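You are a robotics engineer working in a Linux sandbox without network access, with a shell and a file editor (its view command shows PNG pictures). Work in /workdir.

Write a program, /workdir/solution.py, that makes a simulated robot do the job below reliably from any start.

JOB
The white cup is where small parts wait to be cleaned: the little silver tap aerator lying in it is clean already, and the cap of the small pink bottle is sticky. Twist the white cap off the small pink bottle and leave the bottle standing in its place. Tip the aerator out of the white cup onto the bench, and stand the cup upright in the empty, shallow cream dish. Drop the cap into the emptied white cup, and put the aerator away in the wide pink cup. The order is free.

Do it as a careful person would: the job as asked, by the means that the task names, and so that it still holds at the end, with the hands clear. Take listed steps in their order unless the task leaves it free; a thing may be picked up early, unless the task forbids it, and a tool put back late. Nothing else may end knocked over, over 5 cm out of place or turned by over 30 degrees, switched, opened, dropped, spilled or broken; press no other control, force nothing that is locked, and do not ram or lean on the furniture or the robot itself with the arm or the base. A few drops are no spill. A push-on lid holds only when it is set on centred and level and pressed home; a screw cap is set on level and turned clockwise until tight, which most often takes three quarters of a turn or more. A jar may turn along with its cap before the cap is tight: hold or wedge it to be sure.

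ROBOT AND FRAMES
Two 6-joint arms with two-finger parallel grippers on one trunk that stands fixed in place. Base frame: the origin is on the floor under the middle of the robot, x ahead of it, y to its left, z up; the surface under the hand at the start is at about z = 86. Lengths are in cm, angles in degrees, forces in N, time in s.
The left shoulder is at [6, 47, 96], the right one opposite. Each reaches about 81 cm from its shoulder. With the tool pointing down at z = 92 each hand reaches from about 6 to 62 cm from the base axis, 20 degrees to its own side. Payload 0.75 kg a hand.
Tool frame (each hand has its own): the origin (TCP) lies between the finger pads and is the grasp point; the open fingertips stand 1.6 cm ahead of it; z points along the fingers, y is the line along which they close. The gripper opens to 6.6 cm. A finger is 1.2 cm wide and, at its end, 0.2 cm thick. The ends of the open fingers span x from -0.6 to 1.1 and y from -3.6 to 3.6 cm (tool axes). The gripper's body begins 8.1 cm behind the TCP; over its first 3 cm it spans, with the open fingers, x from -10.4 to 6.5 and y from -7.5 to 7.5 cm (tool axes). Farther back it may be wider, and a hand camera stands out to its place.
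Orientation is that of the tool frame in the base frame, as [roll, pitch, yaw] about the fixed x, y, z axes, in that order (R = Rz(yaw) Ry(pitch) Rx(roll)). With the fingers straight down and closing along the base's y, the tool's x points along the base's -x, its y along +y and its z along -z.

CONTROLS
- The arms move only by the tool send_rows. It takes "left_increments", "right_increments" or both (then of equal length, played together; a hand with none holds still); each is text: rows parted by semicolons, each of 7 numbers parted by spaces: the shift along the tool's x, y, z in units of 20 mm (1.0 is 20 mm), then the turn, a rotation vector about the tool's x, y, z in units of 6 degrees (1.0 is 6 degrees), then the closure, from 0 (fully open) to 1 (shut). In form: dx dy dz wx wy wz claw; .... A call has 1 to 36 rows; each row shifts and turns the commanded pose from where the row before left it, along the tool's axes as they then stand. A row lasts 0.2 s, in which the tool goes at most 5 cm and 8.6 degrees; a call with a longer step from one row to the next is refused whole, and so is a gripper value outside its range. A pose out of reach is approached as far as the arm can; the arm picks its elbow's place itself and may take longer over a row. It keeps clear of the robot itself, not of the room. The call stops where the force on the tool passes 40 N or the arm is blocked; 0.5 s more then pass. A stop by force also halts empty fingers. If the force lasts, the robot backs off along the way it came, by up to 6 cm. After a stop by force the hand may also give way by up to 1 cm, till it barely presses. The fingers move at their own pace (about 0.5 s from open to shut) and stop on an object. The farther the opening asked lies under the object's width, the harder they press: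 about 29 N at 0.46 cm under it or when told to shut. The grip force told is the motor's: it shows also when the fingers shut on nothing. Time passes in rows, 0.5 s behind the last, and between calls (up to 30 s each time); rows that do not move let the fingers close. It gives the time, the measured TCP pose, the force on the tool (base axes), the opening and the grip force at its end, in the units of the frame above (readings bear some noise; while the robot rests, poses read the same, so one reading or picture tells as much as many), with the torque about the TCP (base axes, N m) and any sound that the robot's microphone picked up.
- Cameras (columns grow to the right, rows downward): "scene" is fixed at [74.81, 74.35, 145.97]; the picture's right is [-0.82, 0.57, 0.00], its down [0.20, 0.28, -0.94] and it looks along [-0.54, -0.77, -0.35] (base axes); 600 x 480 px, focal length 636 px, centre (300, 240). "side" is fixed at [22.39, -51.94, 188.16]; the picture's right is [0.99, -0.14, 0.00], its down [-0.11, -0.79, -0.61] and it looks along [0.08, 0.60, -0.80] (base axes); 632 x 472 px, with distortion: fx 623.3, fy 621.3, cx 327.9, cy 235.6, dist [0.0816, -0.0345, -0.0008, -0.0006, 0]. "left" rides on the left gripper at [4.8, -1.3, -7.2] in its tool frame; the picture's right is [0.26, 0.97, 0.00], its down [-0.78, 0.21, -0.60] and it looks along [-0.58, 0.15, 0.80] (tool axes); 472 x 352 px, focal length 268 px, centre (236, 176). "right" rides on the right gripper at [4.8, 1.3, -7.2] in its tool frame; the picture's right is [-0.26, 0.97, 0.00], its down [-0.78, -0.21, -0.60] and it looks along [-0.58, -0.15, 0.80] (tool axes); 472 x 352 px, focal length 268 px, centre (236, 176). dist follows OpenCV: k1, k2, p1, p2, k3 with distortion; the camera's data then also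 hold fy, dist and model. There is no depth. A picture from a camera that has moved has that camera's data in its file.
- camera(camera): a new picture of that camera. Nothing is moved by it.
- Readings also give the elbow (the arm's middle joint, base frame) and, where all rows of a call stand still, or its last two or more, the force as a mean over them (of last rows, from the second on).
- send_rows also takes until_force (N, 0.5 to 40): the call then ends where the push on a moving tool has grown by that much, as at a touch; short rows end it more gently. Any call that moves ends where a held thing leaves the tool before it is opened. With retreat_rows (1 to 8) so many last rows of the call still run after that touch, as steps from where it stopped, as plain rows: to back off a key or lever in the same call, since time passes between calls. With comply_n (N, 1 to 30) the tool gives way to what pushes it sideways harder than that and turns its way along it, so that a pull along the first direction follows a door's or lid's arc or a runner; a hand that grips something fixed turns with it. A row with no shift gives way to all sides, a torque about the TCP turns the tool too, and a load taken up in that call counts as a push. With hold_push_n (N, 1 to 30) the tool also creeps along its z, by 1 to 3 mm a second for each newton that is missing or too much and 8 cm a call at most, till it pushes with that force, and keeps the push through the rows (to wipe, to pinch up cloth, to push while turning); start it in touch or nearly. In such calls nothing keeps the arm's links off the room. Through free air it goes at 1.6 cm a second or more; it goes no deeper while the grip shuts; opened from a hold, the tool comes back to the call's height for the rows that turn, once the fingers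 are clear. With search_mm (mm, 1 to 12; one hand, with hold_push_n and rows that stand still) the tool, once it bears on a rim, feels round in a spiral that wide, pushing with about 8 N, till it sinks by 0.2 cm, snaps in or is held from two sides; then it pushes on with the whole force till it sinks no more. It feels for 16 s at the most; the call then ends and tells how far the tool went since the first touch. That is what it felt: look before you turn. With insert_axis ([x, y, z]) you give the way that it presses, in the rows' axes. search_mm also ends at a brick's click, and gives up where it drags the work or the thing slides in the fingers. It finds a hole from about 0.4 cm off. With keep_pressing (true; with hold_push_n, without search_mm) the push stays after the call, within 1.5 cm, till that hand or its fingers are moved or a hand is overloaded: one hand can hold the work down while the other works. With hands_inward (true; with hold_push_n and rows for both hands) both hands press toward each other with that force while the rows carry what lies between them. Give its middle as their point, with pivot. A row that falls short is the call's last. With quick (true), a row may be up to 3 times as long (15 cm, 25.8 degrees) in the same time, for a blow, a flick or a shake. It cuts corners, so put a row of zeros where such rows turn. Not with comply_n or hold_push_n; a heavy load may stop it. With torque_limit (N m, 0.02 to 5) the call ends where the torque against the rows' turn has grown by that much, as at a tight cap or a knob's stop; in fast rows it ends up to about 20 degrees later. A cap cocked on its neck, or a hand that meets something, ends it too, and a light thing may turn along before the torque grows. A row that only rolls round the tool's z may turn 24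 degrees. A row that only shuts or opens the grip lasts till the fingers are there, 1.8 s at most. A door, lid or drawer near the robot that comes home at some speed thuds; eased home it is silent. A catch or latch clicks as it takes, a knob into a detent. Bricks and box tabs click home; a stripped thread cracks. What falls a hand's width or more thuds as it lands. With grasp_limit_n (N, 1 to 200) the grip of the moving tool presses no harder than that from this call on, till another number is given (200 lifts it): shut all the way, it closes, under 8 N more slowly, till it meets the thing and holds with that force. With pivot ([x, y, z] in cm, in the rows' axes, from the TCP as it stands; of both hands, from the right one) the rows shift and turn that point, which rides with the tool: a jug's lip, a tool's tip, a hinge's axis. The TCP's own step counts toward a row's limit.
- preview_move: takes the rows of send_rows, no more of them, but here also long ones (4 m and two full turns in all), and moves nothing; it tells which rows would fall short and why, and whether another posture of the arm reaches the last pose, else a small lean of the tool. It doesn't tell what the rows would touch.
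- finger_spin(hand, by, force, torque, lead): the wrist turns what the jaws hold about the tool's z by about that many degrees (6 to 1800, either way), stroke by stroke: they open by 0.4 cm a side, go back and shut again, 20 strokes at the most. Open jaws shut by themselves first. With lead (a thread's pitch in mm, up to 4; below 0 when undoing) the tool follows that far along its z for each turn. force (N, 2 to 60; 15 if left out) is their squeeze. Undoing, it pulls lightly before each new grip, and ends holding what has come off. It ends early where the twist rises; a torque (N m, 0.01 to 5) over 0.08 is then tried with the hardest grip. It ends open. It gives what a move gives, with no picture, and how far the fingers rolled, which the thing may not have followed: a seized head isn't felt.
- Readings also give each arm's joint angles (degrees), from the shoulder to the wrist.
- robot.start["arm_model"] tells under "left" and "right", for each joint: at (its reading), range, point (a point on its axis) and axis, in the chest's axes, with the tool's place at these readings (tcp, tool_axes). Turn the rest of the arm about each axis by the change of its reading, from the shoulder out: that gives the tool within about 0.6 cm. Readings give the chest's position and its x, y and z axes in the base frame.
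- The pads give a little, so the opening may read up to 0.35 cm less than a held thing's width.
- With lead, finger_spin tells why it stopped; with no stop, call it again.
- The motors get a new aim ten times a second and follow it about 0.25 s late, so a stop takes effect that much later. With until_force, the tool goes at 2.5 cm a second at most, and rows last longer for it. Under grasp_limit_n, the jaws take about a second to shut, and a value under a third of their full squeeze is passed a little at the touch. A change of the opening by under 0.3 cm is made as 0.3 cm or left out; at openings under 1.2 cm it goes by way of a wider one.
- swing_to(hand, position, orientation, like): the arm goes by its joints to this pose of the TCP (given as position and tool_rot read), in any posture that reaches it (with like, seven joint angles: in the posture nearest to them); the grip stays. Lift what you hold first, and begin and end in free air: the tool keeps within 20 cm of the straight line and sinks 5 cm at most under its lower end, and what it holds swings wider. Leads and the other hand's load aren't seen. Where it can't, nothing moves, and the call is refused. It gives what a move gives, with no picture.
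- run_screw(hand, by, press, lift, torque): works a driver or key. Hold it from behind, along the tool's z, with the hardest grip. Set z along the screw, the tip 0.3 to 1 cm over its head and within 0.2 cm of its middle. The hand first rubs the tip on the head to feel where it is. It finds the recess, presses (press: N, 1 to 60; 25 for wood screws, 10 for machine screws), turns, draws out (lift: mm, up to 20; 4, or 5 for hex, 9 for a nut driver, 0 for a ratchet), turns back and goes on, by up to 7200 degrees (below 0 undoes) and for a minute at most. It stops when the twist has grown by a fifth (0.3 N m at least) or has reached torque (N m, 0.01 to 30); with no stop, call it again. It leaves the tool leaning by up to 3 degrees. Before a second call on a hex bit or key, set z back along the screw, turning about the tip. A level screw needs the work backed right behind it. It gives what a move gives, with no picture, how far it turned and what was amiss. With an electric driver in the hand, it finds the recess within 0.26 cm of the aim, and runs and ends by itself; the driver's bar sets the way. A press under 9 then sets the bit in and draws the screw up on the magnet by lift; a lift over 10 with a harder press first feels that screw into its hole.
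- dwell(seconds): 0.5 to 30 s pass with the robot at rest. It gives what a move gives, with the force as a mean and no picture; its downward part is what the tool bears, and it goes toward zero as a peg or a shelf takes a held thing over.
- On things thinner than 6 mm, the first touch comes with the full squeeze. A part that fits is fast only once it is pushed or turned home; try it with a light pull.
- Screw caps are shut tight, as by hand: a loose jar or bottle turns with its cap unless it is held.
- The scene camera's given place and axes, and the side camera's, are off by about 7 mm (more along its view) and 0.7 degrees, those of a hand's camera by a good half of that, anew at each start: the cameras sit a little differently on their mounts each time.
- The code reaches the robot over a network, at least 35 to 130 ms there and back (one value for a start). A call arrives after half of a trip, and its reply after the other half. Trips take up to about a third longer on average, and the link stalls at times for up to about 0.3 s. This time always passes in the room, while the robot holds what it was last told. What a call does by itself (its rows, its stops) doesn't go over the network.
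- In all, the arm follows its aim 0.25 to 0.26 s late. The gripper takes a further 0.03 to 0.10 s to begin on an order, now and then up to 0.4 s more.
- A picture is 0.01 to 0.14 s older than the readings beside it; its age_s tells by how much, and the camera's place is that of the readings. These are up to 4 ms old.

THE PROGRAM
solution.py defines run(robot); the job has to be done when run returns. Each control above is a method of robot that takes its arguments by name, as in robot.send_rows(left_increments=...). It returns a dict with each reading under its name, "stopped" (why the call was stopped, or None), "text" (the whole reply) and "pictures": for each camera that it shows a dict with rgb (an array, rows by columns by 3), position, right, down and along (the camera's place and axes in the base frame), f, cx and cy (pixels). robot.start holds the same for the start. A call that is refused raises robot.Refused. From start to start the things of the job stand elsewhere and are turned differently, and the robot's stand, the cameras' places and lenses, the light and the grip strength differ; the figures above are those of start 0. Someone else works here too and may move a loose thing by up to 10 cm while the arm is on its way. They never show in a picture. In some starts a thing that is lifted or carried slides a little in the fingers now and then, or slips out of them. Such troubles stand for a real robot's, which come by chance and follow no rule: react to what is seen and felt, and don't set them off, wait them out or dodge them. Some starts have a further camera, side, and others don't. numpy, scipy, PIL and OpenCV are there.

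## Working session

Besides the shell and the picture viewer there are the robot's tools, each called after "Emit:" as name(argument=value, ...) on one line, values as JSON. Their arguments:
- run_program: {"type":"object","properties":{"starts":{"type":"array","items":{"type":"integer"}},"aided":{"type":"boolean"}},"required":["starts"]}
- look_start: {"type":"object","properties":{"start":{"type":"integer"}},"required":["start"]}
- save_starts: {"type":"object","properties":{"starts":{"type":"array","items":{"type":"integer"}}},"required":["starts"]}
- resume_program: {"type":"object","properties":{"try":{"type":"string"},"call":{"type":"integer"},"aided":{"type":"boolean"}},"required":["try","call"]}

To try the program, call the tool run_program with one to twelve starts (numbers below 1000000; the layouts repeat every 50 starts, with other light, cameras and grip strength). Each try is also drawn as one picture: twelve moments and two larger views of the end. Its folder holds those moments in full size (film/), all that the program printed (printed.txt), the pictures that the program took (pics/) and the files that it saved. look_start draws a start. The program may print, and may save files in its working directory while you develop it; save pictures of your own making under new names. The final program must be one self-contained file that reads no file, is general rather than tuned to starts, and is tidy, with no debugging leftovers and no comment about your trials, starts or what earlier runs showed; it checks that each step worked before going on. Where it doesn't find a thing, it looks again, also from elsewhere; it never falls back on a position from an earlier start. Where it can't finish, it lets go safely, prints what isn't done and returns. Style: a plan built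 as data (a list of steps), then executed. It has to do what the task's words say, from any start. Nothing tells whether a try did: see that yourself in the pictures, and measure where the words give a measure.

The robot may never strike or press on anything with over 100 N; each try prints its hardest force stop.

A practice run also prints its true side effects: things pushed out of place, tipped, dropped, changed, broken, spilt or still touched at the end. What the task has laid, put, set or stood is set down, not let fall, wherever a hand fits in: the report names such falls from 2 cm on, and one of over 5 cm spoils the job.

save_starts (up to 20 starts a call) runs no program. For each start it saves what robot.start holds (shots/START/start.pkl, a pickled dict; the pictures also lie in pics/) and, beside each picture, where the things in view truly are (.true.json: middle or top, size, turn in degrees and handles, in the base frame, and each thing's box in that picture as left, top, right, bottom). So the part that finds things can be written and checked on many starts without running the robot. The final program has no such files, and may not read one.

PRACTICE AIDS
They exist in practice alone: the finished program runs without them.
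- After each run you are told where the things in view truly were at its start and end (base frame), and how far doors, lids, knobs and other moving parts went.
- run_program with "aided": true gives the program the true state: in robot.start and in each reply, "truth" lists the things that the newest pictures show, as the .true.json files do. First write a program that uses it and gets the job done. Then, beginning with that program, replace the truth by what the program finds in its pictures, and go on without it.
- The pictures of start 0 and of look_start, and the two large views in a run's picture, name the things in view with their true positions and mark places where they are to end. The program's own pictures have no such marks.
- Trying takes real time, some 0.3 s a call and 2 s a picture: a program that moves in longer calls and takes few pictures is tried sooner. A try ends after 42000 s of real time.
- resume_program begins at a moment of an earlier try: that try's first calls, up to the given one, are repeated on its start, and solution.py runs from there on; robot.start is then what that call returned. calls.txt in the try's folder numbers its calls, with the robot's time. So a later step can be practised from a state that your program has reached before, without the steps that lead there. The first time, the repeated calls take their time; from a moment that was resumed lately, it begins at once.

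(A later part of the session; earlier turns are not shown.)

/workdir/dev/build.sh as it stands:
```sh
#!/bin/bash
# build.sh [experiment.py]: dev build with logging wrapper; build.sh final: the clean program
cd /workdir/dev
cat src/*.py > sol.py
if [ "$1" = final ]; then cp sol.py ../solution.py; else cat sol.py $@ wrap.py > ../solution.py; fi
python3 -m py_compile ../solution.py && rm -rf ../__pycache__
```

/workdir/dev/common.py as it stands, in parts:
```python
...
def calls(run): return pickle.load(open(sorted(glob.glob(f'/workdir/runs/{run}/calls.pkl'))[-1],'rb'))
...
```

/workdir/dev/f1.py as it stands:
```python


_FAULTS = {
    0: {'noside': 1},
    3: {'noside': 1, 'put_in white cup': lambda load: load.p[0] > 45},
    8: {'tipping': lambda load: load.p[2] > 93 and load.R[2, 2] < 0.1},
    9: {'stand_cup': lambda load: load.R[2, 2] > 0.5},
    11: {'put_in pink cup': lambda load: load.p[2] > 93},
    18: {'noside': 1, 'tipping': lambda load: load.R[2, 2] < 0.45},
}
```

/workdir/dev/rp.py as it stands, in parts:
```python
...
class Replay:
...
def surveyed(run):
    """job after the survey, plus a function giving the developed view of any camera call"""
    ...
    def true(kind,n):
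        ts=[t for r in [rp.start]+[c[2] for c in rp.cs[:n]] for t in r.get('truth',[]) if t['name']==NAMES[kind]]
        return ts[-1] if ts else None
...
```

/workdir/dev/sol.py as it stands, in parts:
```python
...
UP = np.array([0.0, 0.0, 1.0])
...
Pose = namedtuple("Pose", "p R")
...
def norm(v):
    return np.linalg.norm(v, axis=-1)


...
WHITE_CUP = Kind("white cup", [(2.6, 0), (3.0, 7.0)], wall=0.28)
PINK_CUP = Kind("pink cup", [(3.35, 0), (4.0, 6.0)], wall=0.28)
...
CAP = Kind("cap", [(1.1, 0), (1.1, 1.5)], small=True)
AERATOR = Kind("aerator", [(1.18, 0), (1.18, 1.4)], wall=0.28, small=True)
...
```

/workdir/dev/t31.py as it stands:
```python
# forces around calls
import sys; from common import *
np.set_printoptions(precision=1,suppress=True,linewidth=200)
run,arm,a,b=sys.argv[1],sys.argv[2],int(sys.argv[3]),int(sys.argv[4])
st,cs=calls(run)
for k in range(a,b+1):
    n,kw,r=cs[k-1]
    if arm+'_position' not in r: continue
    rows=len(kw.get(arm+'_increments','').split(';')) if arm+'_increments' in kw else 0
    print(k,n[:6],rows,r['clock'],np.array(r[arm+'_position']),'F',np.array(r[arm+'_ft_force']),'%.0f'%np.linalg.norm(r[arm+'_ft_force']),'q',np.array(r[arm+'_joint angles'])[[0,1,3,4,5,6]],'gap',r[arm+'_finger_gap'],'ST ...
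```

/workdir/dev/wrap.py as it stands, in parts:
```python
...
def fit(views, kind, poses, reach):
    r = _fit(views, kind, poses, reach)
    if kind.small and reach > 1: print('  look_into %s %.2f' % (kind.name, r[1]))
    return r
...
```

Emit:
run_program(starts=[50,53,58,59,61,68], aided=true)

```text
start 50: the program ran to its end; ended at 1236 s after 762 calls; force stops 0; side effects: none; picture: runs/014_start50/film.png
truly, at the start (base frame, cm): mini rose water bottle middle [35.0, 0.0, 90.0], turned -90.0 degrees; rinsing cup middle [25.5, -11.0, 89.5], turned -115.0 degrees; care bench front strip top [33.0, 12.0, 86.0], turned -90.0 degrees; trinket dish middle [50.9, -10.9, 86.8], turned 81.0 degrees; mini rose water bottle cap middle [35.0, 0.0, 93.7], turned -90.0 degrees; mixing cup middle [33.1, 10.9, 89.0], turned 147.0 degrees; battery tester spring contact middle [30.1, -47.6, 89.0], slid to -0.0 (shut 0.0, open 0.3); battery tester test button middle [34.8, -53.0, 88.2], slid to -0.0 (shut 0.0, open 0.2); battery tester middle [33.2, -50.0, 87.8], turned -90.0 degrees; tablet crusher lever middle [53.0, -32.6, 94.8], turned to -70.0 degrees (shut -70.0, open 8.0); calcium tablet middle [51.0, -48.8, 86.7], turned -90.0 degrees; calcium tablet middle [51.0, -52.0, 86.7], turned -90.0 degrees; tablet dish middle [51.0, -52.0, 86.6], turned -90.0 degrees; calcium tablet middle [51.0, -55.2, 86.7], turned -90.0 degrees; saline pod middle [53.2, 46.3, 86.9], turned -3.0 degrees; saline pod middle [53.2, 49.9, 86.9], turned -1.0 degrees
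truly, at the end (base frame, cm): mini rose water bottle middle [35.0, -0.2, 90.0], turned -89.0 degrees; rinsing cup middle [51.2, -10.2, 89.9], turned -15.0 degrees; care bench front strip top [33.0, 12.0, 86.0], turned -90.0 degrees; trinket dish middle [50.9, -10.9, 86.8], turned 81.0 degrees; mini rose water bottle cap middle [52.1, -10.0, 87.5], turned -61.0 degrees; tap aerator middle [31.1, 11.0, 87.6], turned 169.0 degrees; mixing cup middle [32.9, 11.0, 89.0], turned 147.0 degrees; battery tester spring contact middle [30.1, -47.6, 89.0], slid to -0.0 (shut 0.0, open 0.3); battery tester test button middle [34.8, -53.0, 88.2], slid to -0.0 (shut 0.0, open 0.2); battery tester middle [33.2, -50.0, 87.8], turned -90.0 degrees; tablet crusher lever middle [53.0, -32.6, 94.8], turned to -70.0 degrees (shut -70.0, open 8.0); calcium tablet middle [51.0, -48.8, 86.7], turned -90.0 degrees; calcium tablet middle [51.0, -52.0, 86.7], turned -90.0 degrees; tablet dish middle [51.0, -52.0, 86.6], turned -90.0 degrees; calcium tablet middle [51.0, -55.2, 86.7], turned -90.0 degrees; saline pod middle [53.2, 46.3, 86.9], turned -3.0 degrees
truly, parts that move: battery tester spring contact slides from 0 (shut) to 3 (open) mm: -0 at the start, -0 to -0 on the way, -0 at the end; battery tester test button slides from 0 (shut) to 2 (open) mm: -0 at the start, -0 to -0 on the way, -0 at the end; tablet crusher lever turns from -70 (shut) to 8 (open) degrees: -70 at the start, -70 to -70 on the way, -70 at the end; electric toothbrush button slides from 0 (shut) to 2 (open) mm: -0 at the start, -0 to -0 on the way, -0 at the end; roller heater lid turns from 0 (shut) to 105 (open) degrees: -0 at the start, -0 to -0 on the way, -0 at the end; roller heater switch turns from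 -7 (shut) to 7 (open) degrees: -7 at the start, -7 to -7 on the way, -7 at the end; cordless water flosser dial turns from 0 (shut) to 120 (open) degrees: 0 at the start, 0 to 0 on the way, 0 at the end; battery charger switch turns from -7 (shut) to 7 (open) degrees: -7 at the start, -7 to -7 on the way, -7 at the end
[762] real 2818 cpu 132

start 53: the program ran to its end; ended at 804 s after 463 calls; force stops 0; side effects: none; picture: runs/014_start53/film.png
truly, at the start (base frame, cm): mini rose water bottle middle [40.0, -5.0, 90.0], turned -90.0 degrees; rinsing cup middle [29.0, -28.7, 89.5], turned -129.0 degrees; care bench front strip top [38.0, 7.0, 86.0], turned -90.0 degrees; trinket dish middle [52.4, -15.3, 86.8], turned -70.0 degrees; mini rose water bottle cap middle [40.0, -5.0, 93.7], turned -90.0 degrees; tap aerator middle [29.0, -28.7, 87.1], turned -129.0 degrees; mixing cup middle [42.7, 15.1, 89.0], turned -179.0 degrees; battery tester spring contact middle [35.1, -52.6, 89.0], slid to -0.0 (shut 0.0, open 0.3); battery tester middle [38.2, -55.0, 87.8], turned -90.0 degrees; battery tester test button middle [39.8, -58.0, 88.2], slid to -0.0 (shut 0.0, open 0.2); tablet crusher lever middle [58.0, -37.6, 94.8], turned to -70.0 degrees (shut -70.0, open 8.0); calcium tablet middle [56.0, -53.8, 86.7], turned -90.0 degrees; saline pod middle [58.2, 48.5, 86.9], turned -4.0 degrees; saline pod middle [58.2, 44.9, 86.9], turned -1.0 degrees; calcium tablet middle [56.0, -57.0, 86.7], turned -90.0 degrees; saline pod middle [58.2, 41.3, 86.9], turned -3.0 degrees
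truly, at the end (base frame, cm): mini rose water bottle middle [40.0, -5.0, 90.0], turned -90.0 degrees; rinsing cup middle [52.6, -15.3, 89.9], turned 141.0 degrees; care bench front strip top [38.0, 7.0, 86.0], turned -90.0 degrees; trinket dish middle [52.4, -15.3, 86.8], turned -70.0 degrees; mini rose water bottle cap middle [38.7, -15.3, 87.0], turned -2.0 degrees; tap aerator middle [42.8, 15.1, 87.1], turned 144.0 degrees; mixing cup middle [42.7, 15.1, 89.0], turned -179.0 degrees; battery tester spring contact middle [35.1, -52.6, 89.0], slid to -0.0 (shut 0.0, open 0.3); battery tester middle [38.2, -55.0, 87.8], turned -90.0 degrees; battery tester test button middle [39.8, -58.0, 88.2], slid to -0.0 (shut 0.0, open 0.2); tablet crusher lever middle [58.0, -37.6, 94.8], turned to -70.0 degrees (shut -70.0, open 8.0); calcium tablet middle [56.0, -53.8, 86.7], turned -90.0 degrees; saline pod middle [58.2, 48.5, 86.9], turned -4.0 degrees; calcium tablet middle [56.0, -57.0, 86.7], turned -90.0 degrees; saline pod middle [58.2, 44.9, 86.9], turned -1.0 degrees; tablet dish middle [56.0, -57.0, 86.6], turned -90.0 degrees
truly, parts that move: battery tester spring contact slides from 0 (shut) to 3 (open) mm: -0 at the start, -0 to -0 on the way, -0 at the end; battery tester test button slides from 0 (shut) to 2 (open) mm: -0 at the start, -0 to -0 on the way, -0 at the end; tablet crusher lever turns from -70 (shut) to 8 (open) degrees: -70 at the start, -70 to -70 on the way, -70 at the end; electric toothbrush button slides from 0 (shut) to 2 (open) mm: -0 at the start, -0 to -0 on the way, -0 at the end; roller heater switch turns from -7 (shut) to 7 (open) degrees: -7 at the start, -7 to -7 on the way, -7 at the end; roller heater lid turns from 0 (shut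) to 105 (open) degrees: -0 at the start, -0 to -0 on the way, -0 at the end; cordless water flosser dial turns from 0 (shut) to 120 (open) degrees: 0 at the start, 0 to 0 on the way, 0 at the end; battery charger switch turns from -7 (shut) to 7 (open) degrees: -7 at the start, -7 to -7 on the way, -7 at the end
[460] real 1596 cpu 109

start 58: the program ran to its end; ended at 5857 s after 3802 calls; force stops 0; side effects: rinse cup tipped; picture: runs/014_start58/film.png
truly, at the start (base frame, cm): mini rose water bottle middle [40.0, -10.0, 90.0], turned -90.0 degrees; rinsing cup middle [33.6, -31.2, 89.5], turned -142.0 degrees; care bench front strip top [38.0, 2.0, 86.0], turned -90.0 degrees; trinket dish middle [53.1, -22.9, 86.8], turned -168.0 degrees; mini rose water bottle cap middle [40.0, -10.0, 93.7], turned -90.0 degrees; tap aerator middle [33.6, -31.2, 87.1], turned -142.0 degrees; mixing cup middle [44.8, 0.0, 89.0], turned 175.0 degrees; battery tester spring contact middle [35.1, -57.6, 89.0], slid to -0.0 (shut 0.0, open 0.3); battery tester middle [38.2, -60.0, 87.8], turned -90.0 degrees; battery tester test button middle [39.8, -63.0, 88.2], slid to -0.0 (shut 0.0, open 0.2); tablet crusher lever middle [58.0, -42.6, 94.8], turned to -70.0 degrees (shut -70.0, open 8.0); saline pod middle [58.2, 43.5, 86.9], turned -4.0 degrees; tablet crusher middle [58.0, -46.0, 87.6], turned 0.0 degrees; saline pod middle [58.2, 39.9, 86.9], turned -1.0 degrees; calcium tablet middle [56.0, -58.8, 86.7], turned -90.0 degrees; saline pod middle [58.2, 36.3, 86.9], turned -3.0 degrees
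truly, at the end (base frame, cm): mini rose water bottle middle [39.9, -10.1, 90.0], turned -90.0 degrees; rinsing cup middle [57.4, -22.5, 89.2], turned -84.0 degrees; care bench front strip top [38.0, 2.0, 86.0], turned -90.0 degrees; trinket dish middle [54.1, -22.5, 86.8], turned -170.0 degrees; mini rose water bottle cap middle [32.6, 0.1, 86.7], turned 149.0 degrees; tap aerator middle [44.8, 0.4, 87.5], turned -90.0 degrees; mixing cup middle [44.8, 0.0, 89.0], turned 175.0 degrees; battery tester spring contact middle [35.1, -57.6, 89.0], slid to -0.0 (shut 0.0, open 0.3); battery tester middle [38.2, -60.0, 87.8], turned -90.0 degrees; battery tester test button middle [39.8, -63.0, 88.2], slid to -0.0 (shut 0.0, open 0.2); tablet crusher lever middle [58.0, -42.6, 94.8], turned to -70.0 degrees (shut -70.0, open 8.0); saline pod middle [58.2, 43.5, 86.9], turned -4.0 degrees; tablet crusher middle [58.0, -46.0, 87.6], turned 0.0 degrees; calcium tablet middle [56.0, -58.8, 86.7], turned -90.0 degrees; saline pod middle [58.2, 39.9, 86.9], turned -1.0 degrees; rechargeable battery middle [56.0, -33.0, 86.7], turned -105.0 degrees
truly, parts that move: battery tester spring contact slides from 0 (shut) to 3 (open) mm: -0 at the start, -0 to -0 on the way, -0 at the end; battery tester test button slides from 0 (shut) to 2 (open) mm: -0 at the start, -0 to -0 on the way, -0 at the end; tablet crusher lever turns from -70 (shut) to 8 (open) degrees: -70 at the start, -70 to -70 on the way, -70 at the end; electric toothbrush button slides from 0 (shut) to 2 (open) mm: -0 at the start, -0 to -0 on the way, -0 at the end; roller heater switch turns from -7 (shut) to 7 (open) degrees: -7 at the start, -7 to -7 on the way, -7 at the end; cordless water flosser dial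 turns from 0 (shut) to 120 (open) degrees: 0 at the start, 0 to 0 on the way, 0 at the end; battery charger switch turns from -7 (shut) to 7 (open) degrees: -7 at the start, -7 to -7 on the way, -7 at the end; batteries drawer slides from 0 (shut) to 370 (open) mm: 0 at the start, 0 to 0 on the way, 0 at the end
[3799] real 12633 cpu 288

start 59: the program ran to its end; ended at 5971 s after 3929 calls; force stops 0; side effects: rinse cup tipped; rinse cup was dropped, not set down; picture: runs/014_start59/film.png
truly, at the start (base frame, cm): mini rose water bottle middle [40.0, -10.0, 90.0], turned -90.0 degrees; rinsing cup middle [30.9, -17.7, 89.5], turned -23.0 degrees; care bench front strip top [38.0, 2.0, 86.0], turned -90.0 degrees; trinket dish middle [52.7, -20.6, 86.8], turned 1.0 degrees; mini rose water bottle cap middle [40.0, -10.0, 93.7], turned -90.0 degrees; tap aerator middle [30.9, -17.7, 87.1], turned -23.0 degrees; mixing cup middle [46.4, 7.1, 89.0], turned 92.0 degrees; battery tester spring contact middle [35.1, -57.6, 89.0], slid to -0.0 (shut 0.0, open 0.3); battery tester middle [38.2, -60.0, 87.8], turned -90.0 degrees; battery tester test button middle [39.8, -63.0, 88.2], slid to -0.0 (shut 0.0, open 0.2); tablet crusher lever middle [58.0, -42.6, 94.8], turned to -70.0 degrees (shut -70.0, open 8.0); saline pod middle [58.2, 43.5, 86.9], turned -4.0 degrees; tablet crusher middle [58.0, -46.0, 87.6], turned 0.0 degrees; calcium tablet middle [56.0, -58.8, 86.7], turned -90.0 degrees; saline pod middle [58.2, 39.9, 86.9], turned -1.0 degrees; rechargeable battery middle [56.0, -33.0, 86.7], turned -105.0 degrees
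truly, at the end (base frame, cm): mini rose water bottle middle [39.7, -10.2, 90.0], turned -92.0 degrees; rinsing cup middle [55.1, -28.8, 88.8], turned 105.0 degrees; care bench front strip top [38.0, 2.0, 86.0], turned -90.0 degrees; trinket dish middle [52.8, -20.4, 86.8], turned 2.0 degrees; mini rose water bottle cap middle [32.7, -0.3, 86.7], turned 42.0 degrees; tap aerator middle [46.4, 7.9, 87.5], turned 90.0 degrees; mixing cup middle [46.4, 7.1, 89.0], turned 92.0 degrees; battery tester spring contact middle [35.1, -57.6, 89.0], slid to -0.0 (shut 0.0, open 0.3); battery tester middle [38.2, -60.0, 87.8], turned -90.0 degrees; battery tester test button middle [39.8, -63.0, 88.2], slid to -0.0 (shut 0.0, open 0.2); tablet crusher lever middle [58.0, -42.6, 94.8], turned to -70.0 degrees (shut -70.0, open 8.0); saline pod middle [58.2, 43.5, 86.9], turned -4.0 degrees; tablet crusher middle [58.0, -46.0, 87.6], turned 0.0 degrees; calcium tablet middle [56.0, -58.8, 86.7], turned -90.0 degrees; saline pod middle [58.2, 39.9, 86.9], turned -1.0 degrees; rechargeable battery middle [56.1, -33.2, 86.7], turned -109.0 degrees
truly, parts that move: battery tester spring contact slides from 0 (shut) to 3 (open) mm: -0 at the start, -0 to -0 on the way, -0 at the end; battery tester test button slides from 0 (shut) to 2 (open) mm: -0 at the start, -0 to -0 on the way, -0 at the end; tablet crusher lever turns from -70 (shut) to 8 (open) degrees: -70 at the start, -70 to -70 on the way, -70 at the end; electric toothbrush button slides from 0 (shut) to 2 (open) mm: -0 at the start, -0 to -0 on the way, -0 at the end; roller heater switch turns from -7 (shut) to 7 (open) degrees: -7 at the start, -7 to -7 on the way, -7 at the end; cordless water flosser dial turns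 from 0 (shut) to 120 (open) degrees: 0 at the start, 0 to 0 on the way, 0 at the end; battery charger switch turns from -7 (shut) to 7 (open) degrees: -7 at the start, -7 to -7 on the way, -7 at the end; batteries drawer slides from 0 (shut) to 370 (open) mm: 0 at the start, 0 to 0 on the way, 0 at the end
[3926] real 13165 cpu 282

start 61: the program ran to its end; ended at 656 s after 411 calls; force stops 0; side effects: none; picture: runs/014_start61/film.png
truly, at the start (base frame, cm): mini rose water bottle middle [35.0, -5.0, 90.0], turned -90.0 degrees; rinsing cup middle [30.7, -16.6, 89.5], turned -115.0 degrees; care bench front strip top [33.0, 7.0, 86.0], turned -90.0 degrees; trinket dish middle [48.3, -14.9, 86.8], turned -93.0 degrees; mini rose water bottle cap middle [35.0, -5.0, 93.7], turned -90.0 degrees; tap aerator middle [30.7, -16.6, 87.1], turned -115.0 degrees; mixing cup middle [36.1, 7.8, 89.0], turned 76.0 degrees; battery tester spring contact middle [30.1, -52.6, 89.0], slid to -0.0 (shut 0.0, open 0.3); battery tester middle [33.2, -55.0, 87.8], turned -90.0 degrees; battery tester test button middle [34.8, -58.0, 88.2], slid to -0.0 (shut 0.0, open 0.2); tablet crusher lever middle [53.0, -37.6, 94.8], turned to -70.0 degrees (shut -70.0, open 8.0); calcium tablet middle [51.0, -53.8, 86.7], turned -90.0 degrees; saline pod middle [53.2, 48.5, 86.9], turned -4.0 degrees; saline pod middle [53.2, 44.9, 86.9], turned -1.0 degrees; saline pod middle [53.2, 41.3, 86.9], turned -3.0 degrees; calcium tablet middle [51.0, -57.0, 86.7], turned -90.0 degrees
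truly, at the end (base frame, cm): mini rose water bottle middle [34.8, -5.1, 90.0], turned -92.0 degrees; rinsing cup middle [48.5, -14.1, 89.9], turned 134.0 degrees; care bench front strip top [33.0, 7.0, 86.0], turned -90.0 degrees; trinket dish middle [48.3, -14.9, 86.8], turned -93.0 degrees; mini rose water bottle cap middle [48.5, -13.9, 87.5], turned -123.0 degrees; tap aerator middle [32.1, 4.8, 86.7], turned -13.0 degrees; mixing cup middle [36.4, 8.0, 89.0], turned 77.0 degrees; battery tester spring contact middle [30.1, -52.6, 89.0], slid to -0.0 (shut 0.0, open 0.3); battery tester middle [33.2, -55.0, 87.8], turned -90.0 degrees; battery tester test button middle [34.8, -58.0, 88.2], slid to -0.0 (shut 0.0, open 0.2); tablet crusher lever middle [53.0, -37.6, 94.8], turned to -70.0 degrees (shut -70.0, open 8.0); calcium tablet middle [51.0, -53.8, 86.7], turned -90.0 degrees; saline pod middle [53.2, 48.5, 86.9], turned -4.0 degrees; saline pod middle [53.2, 44.9, 86.9], turned -1.0 degrees; calcium tablet middle [51.0, -57.0, 86.7], turned -90.0 degrees; tablet dish middle [51.0, -57.0, 86.6], turned -90.0 degrees
truly, parts that move: battery tester spring contact slides from 0 (shut) to 3 (open) mm: -0 at the start, -0 to -0 on the way, -0 at the end; battery tester test button slides from 0 (shut) to 2 (open) mm: -0 at the start, -0 to -0 on the way, -0 at the end; tablet crusher lever turns from -70 (shut) to 8 (open) degrees: -70 at the start, -70 to -70 on the way, -70 at the end; electric toothbrush button slides from 0 (shut) to 2 (open) mm: -0 at the start, -0 to -0 on the way, -0 at the end; roller heater lid turns from 0 (shut) to 105 (open) degrees: -0 at the start, -0 to -0 on the way, -0 at the end; roller heater switch turns from -7 (shut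) to 7 (open) degrees: -7 at the start, -7 to -7 on the way, -7 at the end; cordless water flosser dial turns from 0 (shut) to 120 (open) degrees: 0 at the start, 0 to 0 on the way, 0 at the end; battery charger switch turns from -7 (shut) to 7 (open) degrees: -7 at the start, -7 to -7 on the way, -7 at the end
[408] real 1406 cpu 84

start 68: the program ran to its end; ended at 2429 s after 1583 calls; force stops 0; side effects: rinse cup tipped; picture: runs/014_start68/film.png
truly, at the start (base frame, cm): mini rose water bottle middle [40.0, 0.0, 90.0], turned -90.0 degrees; rinsing cup middle [36.0, -22.7, 89.5], turned 32.0 degrees; care bench front strip top [38.0, 12.0, 86.0], turned -90.0 degrees; trinket dish middle [57.6, -7.9, 86.8], turned 179.0 degrees; mini rose water bottle cap middle [40.0, 0.0, 93.7], turned -90.0 degrees; mixing cup middle [44.2, 8.6, 89.0], turned -177.0 degrees; battery tester test button middle [39.8, -53.0, 88.2], slid to -0.0 (shut 0.0, open 0.2); battery tester middle [38.2, -50.0, 87.8], turned -90.0 degrees; tablet crusher lever middle [58.0, -32.6, 94.8], turned to -70.0 degrees (shut -70.0, open 8.0); calcium tablet middle [56.0, -48.8, 86.7], turned -90.0 degrees; calcium tablet middle [56.0, -52.0, 86.7], turned -90.0 degrees; tablet dish middle [56.0, -52.0, 86.6], turned -90.0 degrees; calcium tablet middle [56.0, -55.2, 86.7], turned -90.0 degrees; saline pod middle [58.2, 46.3, 86.9], turned -3.0 degrees; saline pod middle [58.2, 49.9, 86.9], turned -1.0 degrees; saline pod middle [58.2, 42.7, 86.9], turned -1.0 degrees
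truly, at the end (base frame, cm): mini rose water bottle middle [39.9, -0.2, 90.0], turned -91.0 degrees; rinsing cup middle [42.6, -16.6, 88.7], turned -76.0 degrees; care bench front strip top [38.0, 12.0, 86.0], turned -90.0 degrees; trinket dish middle [57.6, -7.9, 86.8], turned 179.0 degrees; mini rose water bottle cap middle [32.0, 0.3, 86.7], turned 135.0 degrees; mixing cup middle [44.2, 8.6, 89.0], turned -177.0 degrees; battery tester test button middle [39.8, -53.0, 88.2], slid to -0.0 (shut 0.0, open 0.2); battery tester middle [38.2, -50.0, 87.8], turned -90.0 degrees; tablet crusher lever middle [58.0, -32.6, 94.8], turned to -70.0 degrees (shut -70.0, open 8.0); calcium tablet middle [56.0, -48.8, 86.7], turned -90.0 degrees; calcium tablet middle [56.0, -52.0, 86.7], turned -90.0 degrees; tablet dish middle [56.0, -52.0, 86.6], turned -90.0 degrees; calcium tablet middle [56.0, -55.2, 86.7], turned -90.0 degrees; saline pod tray middle [58.0, 48.0, 86.9], turned -87.0 degrees; heated roller middle [58.0, 32.0, 89.1], turned -90.0 degrees; tablet crusher middle [58.0, -36.0, 87.6], turned 0.0 degrees
truly, parts that move: battery tester test button slides from 0 (shut) to 2 (open) mm: -0 at the start, -0 to -0 on the way, -0 at the end; tablet crusher lever turns from -70 (shut) to 8 (open) degrees: -70 at the start, -70 to -70 on the way, -70 at the end; electric toothbrush button slides from 0 (shut) to 2 (open) mm: -0 at the start, -0 to -0 on the way, -0 at the end; roller heater switch turns from -7 (shut) to 7 (open) degrees: -7 at the start, -7 to -7 on the way, -7 at the end; roller heater lid turns from 0 (shut) to 105 (open) degrees: -0 at the start, -0 to -0 on the way, -0 at the end; battery tester spring contact slides from 0 (shut) to 3 (open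) mm: -0 at the start, -0 to -0 on the way, -0 at the end; cordless water flosser dial turns from 0 (shut) to 120 (open) degrees: 0 at the start, 0 to 0 on the way, 0 at the end; battery charger switch turns from -7 (shut) to 7 (open) degrees: -7 at the start, -7 to -7 on the way, -7 at the end
[1580] real 4833 cpu 105
```

```bash
cd /workdir/dev
for s in 53 61; do echo "## $s"; awk '/FAULT/{f=1} f' ../runs/014_start$s/out.txt | grep -v 'loose\|grasp' | cut -c1-150 | sed 's/  */ /g' | head -28; done
```

```text
## 53
[397] FAULT: dropping cap at [45.46 -9.97 96.9 ]
[398] !! send_rows injected drop None None | clock: 699.3 left_position: [27.17, -3.08, 112.78] left_tool_rot: [142.4, -61.3, 19.7] left_ft_force: [0.
[398] TROUBLE the right arm was stopped: injected drop
[398] == recover 
[401] TROUBLE the right arm did not get where it was sent
[401] == recover 
[412] locate cap 1 views [42.51 -7.55 87.1 ] [0.68] err [3.44 8.4 0.1 ] tilt 86 @412
[417] locate cap 3 views [ 38.66 -15.92 87.1 ] [0.8] err [-0.04 0.13 0.1 ] tilt 86 @417
[420] locate white cup 2 views [ 52.69 -15.23 86.4 ] [1.13] err [0.09 0.07 0. ] tilt 0 @420
[426] look_into cap 0.34
[426] -- lies_in ['cap'] True
[426] -- is_tipped_out [] True
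[429] locate white cup 2 views [ 52.65 -15.03 86.4 ] [1.04] err [0.05 0.27 0. ] tilt 0 @429
[432] locate dish 2 views [ 52.81 -15.3 86. ] [0.81] err [0.41 0. 0. ] tilt 0 @432
[432] -- stands_in_dish [] True
[434] locate pink cup 1 views [53.03 19.85 86. ] [0.19] err [10.33 4.75 0. ] tilt 0 @434
[439] locate pink cup 3 views [42.72 15.29 86. ] [1.08] err [0.02 0.19 0. ] tilt 0 @439
[446] look_into aerator 0.58
[446] -- lies_in ['aerator'] True
[448] locate bottle 1 views [40.2 -5.27 86. ] [0.81] err [ 0.2 -0.27 0.2 ] tilt 0 @448
[448] -- is_uncapped [] True
[450] locate white cup 1 views [ 52.72 -15.04 86.4 ] [1.03] err [0.12 0.26 0. ] tilt 0 @450
[456] look_into cap 0.36
[456] -- lies_in ['cap'] True
[456] == recover 
[460] END white cup [52.6, -15.3, 89.9] yaw 141.0 tilt 0 @460; cap [38.7, -15.3, 87.0] yaw -2.0 tilt 86 @460; aerator [42.8, 15.1, 87.1] yaw 144.0 til
[460] real 1596 cpu 109
## 61
[215] FAULT: dropping aerator at [29.62 0.25 93.2 ]
[216] !! send_rows injected drop None None | clock: 383.3 left_position: [29.8, -0.12, 95.21] left_tool_rot: [179.9, -0.2, 142.1] left_ft_force: [0.2,
[216] TROUBLE the left arm was stopped: injected drop
[216] == recover 
[229] locate aerator 2 views [32.03 5.09 86. ] [0.87] err [-0.07 0.29 0. ] tilt 180 @229
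[232] locate pink cup 2 views [36.53 8.12 86. ] [1.3] err [0.13 0.12 0. ] tilt 0 @232
[236] look_into aerator 0.29
[242] look_into aerator 0.35
[242] -- lies_in ['aerator'] True
[242] == uncap 
[244] == hold_bottle 
[244] plan left: hold the bottle room 0.9 q [ 74. 36. 99. 62. -49. -37.] at [34.5 -4.5 91.3]
[254] locate dish 3 views [ 48.77 -14.85 86. ] [0.66] err [0.47 0.05 0. ] tilt 0 @254
[254] locate pink cup 3 views [36.53 8.29 86. ] [1.06] err [0.13 0.29 0. ] tilt 0 @254
[254] locate bottle 3 views [35.2 -4.89 86. ] [1.08] err [0.2 0.11 0.2 ] tilt 0 @254
[254] locate white cup 3 views [ 48.65 -14.2 86.4 ] [1.01] err [0.25 0.1 0. ] tilt 0 @254
[254] glance bottle False
[269] locate bottle 3 views [35.14 -4.93 86. ] [1.1] err [0.14 0.07 0.2 ] tilt 0 @269
[278] plan right: turn the cap room 0.8 q [56. 34. 62. -3. 85. 54.] at [35.5 -4.9 95.1]
[337] locate bottle 3 views [34.75 -5.01 86. ] [0.9] err [-0.05 0.09 0.2 ] tilt 0 @337
[337] -- is_uncapped [] True
[337] == put_in white cup right
[337] plan right: reach into the white cup room 3.8 q [ 43. 34. 65. -17. 74. 64.] at [ 49.1 -14.3 93.6]
[348] locate dish 4 views [ 48.58 -14.89 86. ] [0.58] err [0.28 0.01 0. ] tilt 0 @348
[348] locate pink cup 4 views [36.49 8.13 86. ] [1.32] err [0.09 0.13 0. ] tilt 0 @348
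[348] locate bottle 4 views [34.85 -5.01 86. ] [0.91] err [0.05 0.09 0.2 ] tilt 0 @348
[348] locate white cup 4 views [ 48.61 -13.9 86.4 ] [1.] err [0.21 0.4 0. ] tilt 0 @348
[348] glance white cup False
```

```bash
cd /workdir/dev; grep -v 'loose\|glance.*False' ../runs/014_start50/out.txt | cut -c1-130 | sed 's/  */ /g' | sed -n 6,75p
```

```text
[54] == tip_out 
[54] == take_cup 
[54] plan right: take the white cup room 1.9 q [ 87. 23. 118. 106. -70. -36.] at [ 25.5 -11.1 90.7]
[63] locate dish 2 views [ 51.4 -10.8 86. ] [0.73] err [0.5 0.1 0. ] tilt 0 @63
[63] locate white cup 2 views [ 25.64 -11.11 86. ] [1.32] err [ 0.14 -0.11 0. ] tilt 0 @63
[63] locate pink cup 2 views [33.31 10.91 86. ] [1.3] err [0.21 0.01 0. ] tilt 0 @63
[63] locate bottle 2 views [35.15 -0.04 86. ] [1.2] err [ 0.15 -0.04 0.2 ] tilt 0 @63
[71] locate white cup 2 views [ 25.64 -11.11 86. ] [1.33] err [ 0.14 -0.11 0. ] tilt 0 @71
[78] grasp 5.42 12.3 miss [-0.04 -0.13 -0.1 ]
[79] == tipping 
[79] == tipping 
[79] == tipping 
[79] == tipping 
[79] plan right: tip the white cup room 1.7 q [ 45. 8. 131. 88. -34. 117.] at [ 42.3 -25.5 90.3]
[102] locate aerator 2 views [ 36.33 -33.02 87.18] [0.89] err [0.33 0.08 0.08] tilt 90 @102
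[102] -- is_tipped_out [] True
[102] == stand_cup 
[102] plan right: stand the white cup in the dish room 1.9 q [ 55. 43. 77. 106. -66. -60.] at [ 51.1 -11.1 91. ]
[109] locate dish 2 views [ 51.43 -10.84 86. ] [0.91] err [0.53 0.06 0. ] tilt 0 @109
[109] locate pink cup 2 views [33.35 10.99 86. ] [1.11] err [0.25 0.09 0. ] tilt 0 @109
[109] locate bottle 2 views [35.3 -0.05 86. ] [1.16] err [ 0.3 -0.05 0.2 ] tilt 0 @109
[121] locate dish 2 views [41.82 -5.35 86. ] [0.27] err [-9.08 5.55 0. ] tilt 0 @121
[157] locate dish 9 views [74.21 47.96 86. ] [0.37] err [23.31 58.86 0. ] tilt 0 @157
[157] TROUBLE the dish is nowhere to be seen
[157] == recover 
[158] -- stands_in_dish [] False
[158] == stand_cup 
[158] plan right: stand the white cup in the dish room 1.9 q [ 55. 43. 77. 106. -66. -60.] at [ 51.1 -11.1 91. ]
[163] locate dish 2 views [52.35 -4.51 86. ] [0.29] err [1.45 6.39 0. ] tilt 0 @163
[163] locate pink cup 2 views [33.38 10.87 86. ] [1.11] err [ 0.28 -0.03 0. ] tilt 0 @163
[163] locate bottle 2 views [35.21 -0.05 86. ] [1.15] err [ 0.21 -0.05 0.2 ] tilt 0 @163
[169] locate dish 2 views [52.43 -4.51 86. ] [0.29] err [1.53 6.39 0. ] tilt 0 @169
[205] locate dish 9 views [74.22 48.03 86. ] [0.37] err [23.32 58.93 0. ] tilt 0 @205
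[205] TROUBLE the dish is nowhere to be seen
[205] == recover 
[206] -- stands_in_dish [] False
[206] == stand_cup 
[206] plan right: stand the white cup in the dish room 1.9 q [ 55. 43. 77. 106. -66. -60.] at [ 51.1 -11.1 91. ]
[211] locate dish 2 views [54.04 -9.19 86. ] [0.31] err [3.14 1.71 0. ] tilt 0 @211
[211] locate pink cup 2 views [33.38 10.87 86. ] [1.09] err [ 0.28 -0.03 0. ] tilt 0 @211
[211] locate bottle 2 views [35.25 -0.05 86. ] [1.16] err [ 0.25 -0.05 0.2 ] tilt 0 @211
[223] locate dish 2 views [54.11 -8.91 86. ] [0.29] err [3.21 1.99 0. ] tilt 0 @223
[229] locate dish 4 views [52.55 -3.51 86. ] [0.18] err [1.65 7.39 0. ] tilt 0 @229
[265] locate dish 9 views [74.14 47.95 86. ] [0.38] err [23.24 58.85 0. ] tilt 0 @265
[265] TROUBLE the dish is nowhere to be seen
[265] == recover 
[266] -- stands_in_dish [] False
[266] == stand_cup 
[266] plan right: stand the white cup in the dish room 1.9 q [ 55. 43. 77. 106. -66. -60.] at [ 51.1 -11.1 91. ]
[271] locate dish 2 views [54.4 -7.15 86. ] [0.29] err [3.5 3.75 0. ] tilt 0 @271
[271] locate pink cup 2 views [33.39 10.79 86. ] [1.09] err [ 0.29 -0.11 0. ] tilt 0 @271
[271] locate bottle 2 views [35.26 -0.09 86. ] [1.16] err [ 0.26 -0.09 0.2 ] tilt 0 @271
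[277] locate dish 2 views [54.47 -7.03 86. ] [0.27] err [3.57 3.87 0. ] tilt 0 @277
[313] locate dish 9 views [72.08 49.87 86. ] [0.4] err [21.18 60.77 0. ] tilt 0 @313
[313] TROUBLE the dish is nowhere to be seen
[313] == recover 
[314] -- stands_in_dish [] False
[314] == set_down 
[314] plan right: set down the white cup room 1.6 q [ 36. 18. 127. -68. -49. 39.] at [31.1 -9.2 90.6]
[325] let go white cup at [30.88 -9.05 89.56] w 5.38
[330] locate aerator 1 views [ 35.83 -32.93 87.18] [0.67] err [0.02 0.15 0.08] tilt 90 @330
[330] == pick_up right aerator
[330] plan right: pick up the aerator room 1.9 q [ 25. 6. 119. 3. 56. -134.] at [ 35.6 -32.1 88. ]
[341] locate dish 3 views [ 51.41 -10.82 86. ] [0.73] err [0.51 0.08 0. ] tilt 0 @341
[341] locate pink cup 3 views [33.31 10.91 86. ] [1.26] err [0.21 0.01 0. ] tilt 0 @341
[341] locate bottle 3 views [35.19 0.09 86. ] [1.25] err [0.19 0.09 0.2 ] tilt 0 @341
[341] locate aerator 3 views [ 36.28 -33.22 87.18] [0.89] err [ 0.28 -0.12 0.08] tilt 90 @341
[341] locate white cup 3 views [31.27 -9.2 86. ] [1.11] err [0.27 0. 0. ] tilt 0 @341
[352] locate aerator 3 views [ 36.28 -33.15 87.18] [0.85] err [ 0.28 -0.05 0.08] tilt 90 @352
[363] grasp 1.33 14.0 miss [-0.13 0.07 -0.16]
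```

```bash
cd /workdir/dev; python3 t31.py 014_start53 right 396 406; cat > t38.py <<'E'
# all steep looks into cups, with truth
from rp import *
from t18 import crop
import re,glob
data=[]
for d in sorted(glob.glob('/workdir/runs/01[1-4]_start*')):
    run=os.path.basename(d)
    if run in('014_start58','014_start59','014_start68') or not os.path.exists(d+'/out.txt'): continue
    ls=[(int(m.group(1)),m.group(2)) for m in re.finditer(r'\[(\d+)\]\s+look_into (\w+)',open(d+'/out.txt').read())]
    if not ls: continue
    job,view=surveyed(run)
    for n,w in ls:
        cup,kind=(PINK_CUP,AERATOR) if w in('pink','aerator') else (WHITE_CUP,CAP)
        if calls(run)[1][n-1][0]!='camera' if 0 else False: continue
        try: v=view(n)
        except Exception as e: continue
        c=np.array(job.true(cup,n)['centre']); t=job.true(kind,10**6 if 0 else n); full=norm(np.array(t['centre'][:2])-c[:2])<3 and t['centre'][2]<89
        pose,m=fit([v],cup,[Pose(c-cup.height/2*UP,np.eye(3))],1.2)
        v.arm=None; v.edges={}
        data.append((run,n,cup.name,full,t['tilt'],v,pose,m))
pickle.dump(data,open('/tmp/peeks.pkl','wb')); print(len(data),sum(not d[3] for d in data))
E
python3 t38.py
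```

```text
398 send_r 22 699.3 [45.7 -9.6 98.3] F [-1.7 -0.7 -6.7] 7 q [ 41.1  36.2  51.    5.9  86.8 -27.4] gap 0.0 STOP
399 send_r 1 700.1 [45.8 -9.6 98.4] F [ 1.2  0.6 -6.6] 7 q [ 41.1  36.2  51.    5.9  86.9 -27.4] gap 0.0 
400 send_r 1 702.7 [45.7 -9.5 98.4] F [1.  2.  2.1] 3 q [ 41.1  36.2  51.    6.   86.9 -27.4] gap 0.6 
401 send_r 3 703.9 [ 45.6 -10.1 102.9] F [ 1.7  2.5 -7.2] 8 q [ 40.8  33.4  47.3   5.9  90.5 -27.2] gap 0.6 
402 send_r 1 705.0 [ 45.6 -10.1 103.3] F [22.3 20.3  8.1] 31 q [ 40.8  33.   47.4   5.8  90.2 -27.2] gap 1.1 
403 send_r 3 706.2 [ 45.6 -10.6 105.8] F [-2.  -1.9 -8. ] 8 q [ 40.5  32.5  43.6   5.9  93.7 -27. ] gap 1.1 
404 send_r 1 707.8 [ 45.5 -10.5 105.8] F [3.3 4.  3.4] 6 q [ 40.5  32.5  43.6   6.   93.8 -27. ] gap 6.55 
405 send_r 0 709.9 [ 45.5 -10.5 105.8] F [2.7 3.8 1.6] 5 q [ 40.5  32.5  43.6   6.   93.8 -27. ] gap 6.55 
406 send_r 0 710.7 [ 45.5 -10.5 105.8] F [2.6 2.  2.3] 4 q [ 40.5  32.5  43.6   6.1  93.8 -27. ] gap 6.55 
90 5
```

```bash
cd /workdir; ls dev dev/src; wc -l dev/src/*
```

```text
dev:
ba.pkl
base0.py
build.sh
common.py
e1.py
e2.py
e3.py
e4.py
e5.py
e6.py
e7.py
e8.py
e9.py
ed.py
f1.py
fake.py
finger.pkl
finger.py
fric.py
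fric2.py
gt.py
gt_ba.py
heights.pkl
hull.pkl
jerr.pkl
jerr.py
jfit.py
kin0.py
lib0.py
list.py
mk.py
off.py
rp.py
show.sh
sol.py
src
t1.py
t10.py
t11.py
t12.py
t13.py
t14.py
t15.py
t16.py
t17.py
t18.py
t19.py
t2.py
t20.py
t21.py
t22.py
t23.py
t24.py
t25.py
t26.py
t27.py
t28.py
t29.py
t3.py
t30.py
t31.py
t32.py
t33.py
t34.py
t35.py
t36.py
t37.py
t38.py
t4.py
t5.py
t6.py
t7.py
t8.py
t9.py
tr.py
wrap.py

dev/src:
a_head.py
b_arm.py
c_view.py
d_calib.py
e_things.py
f_bench.py
g_eyes.py
h_scout.py
i_job.py
  150 dev/src/a_head.py
  311 dev/src/b_arm.py
   82 dev/src/c_view.py
  149 dev/src/d_calib.py
  317 dev/src/e_things.py
  163 dev/src/f_bench.py
   68 dev/src/g_eyes.py
  153 dev/src/h_scout.py
  446 dev/src/i_job.py
 1839 total
```

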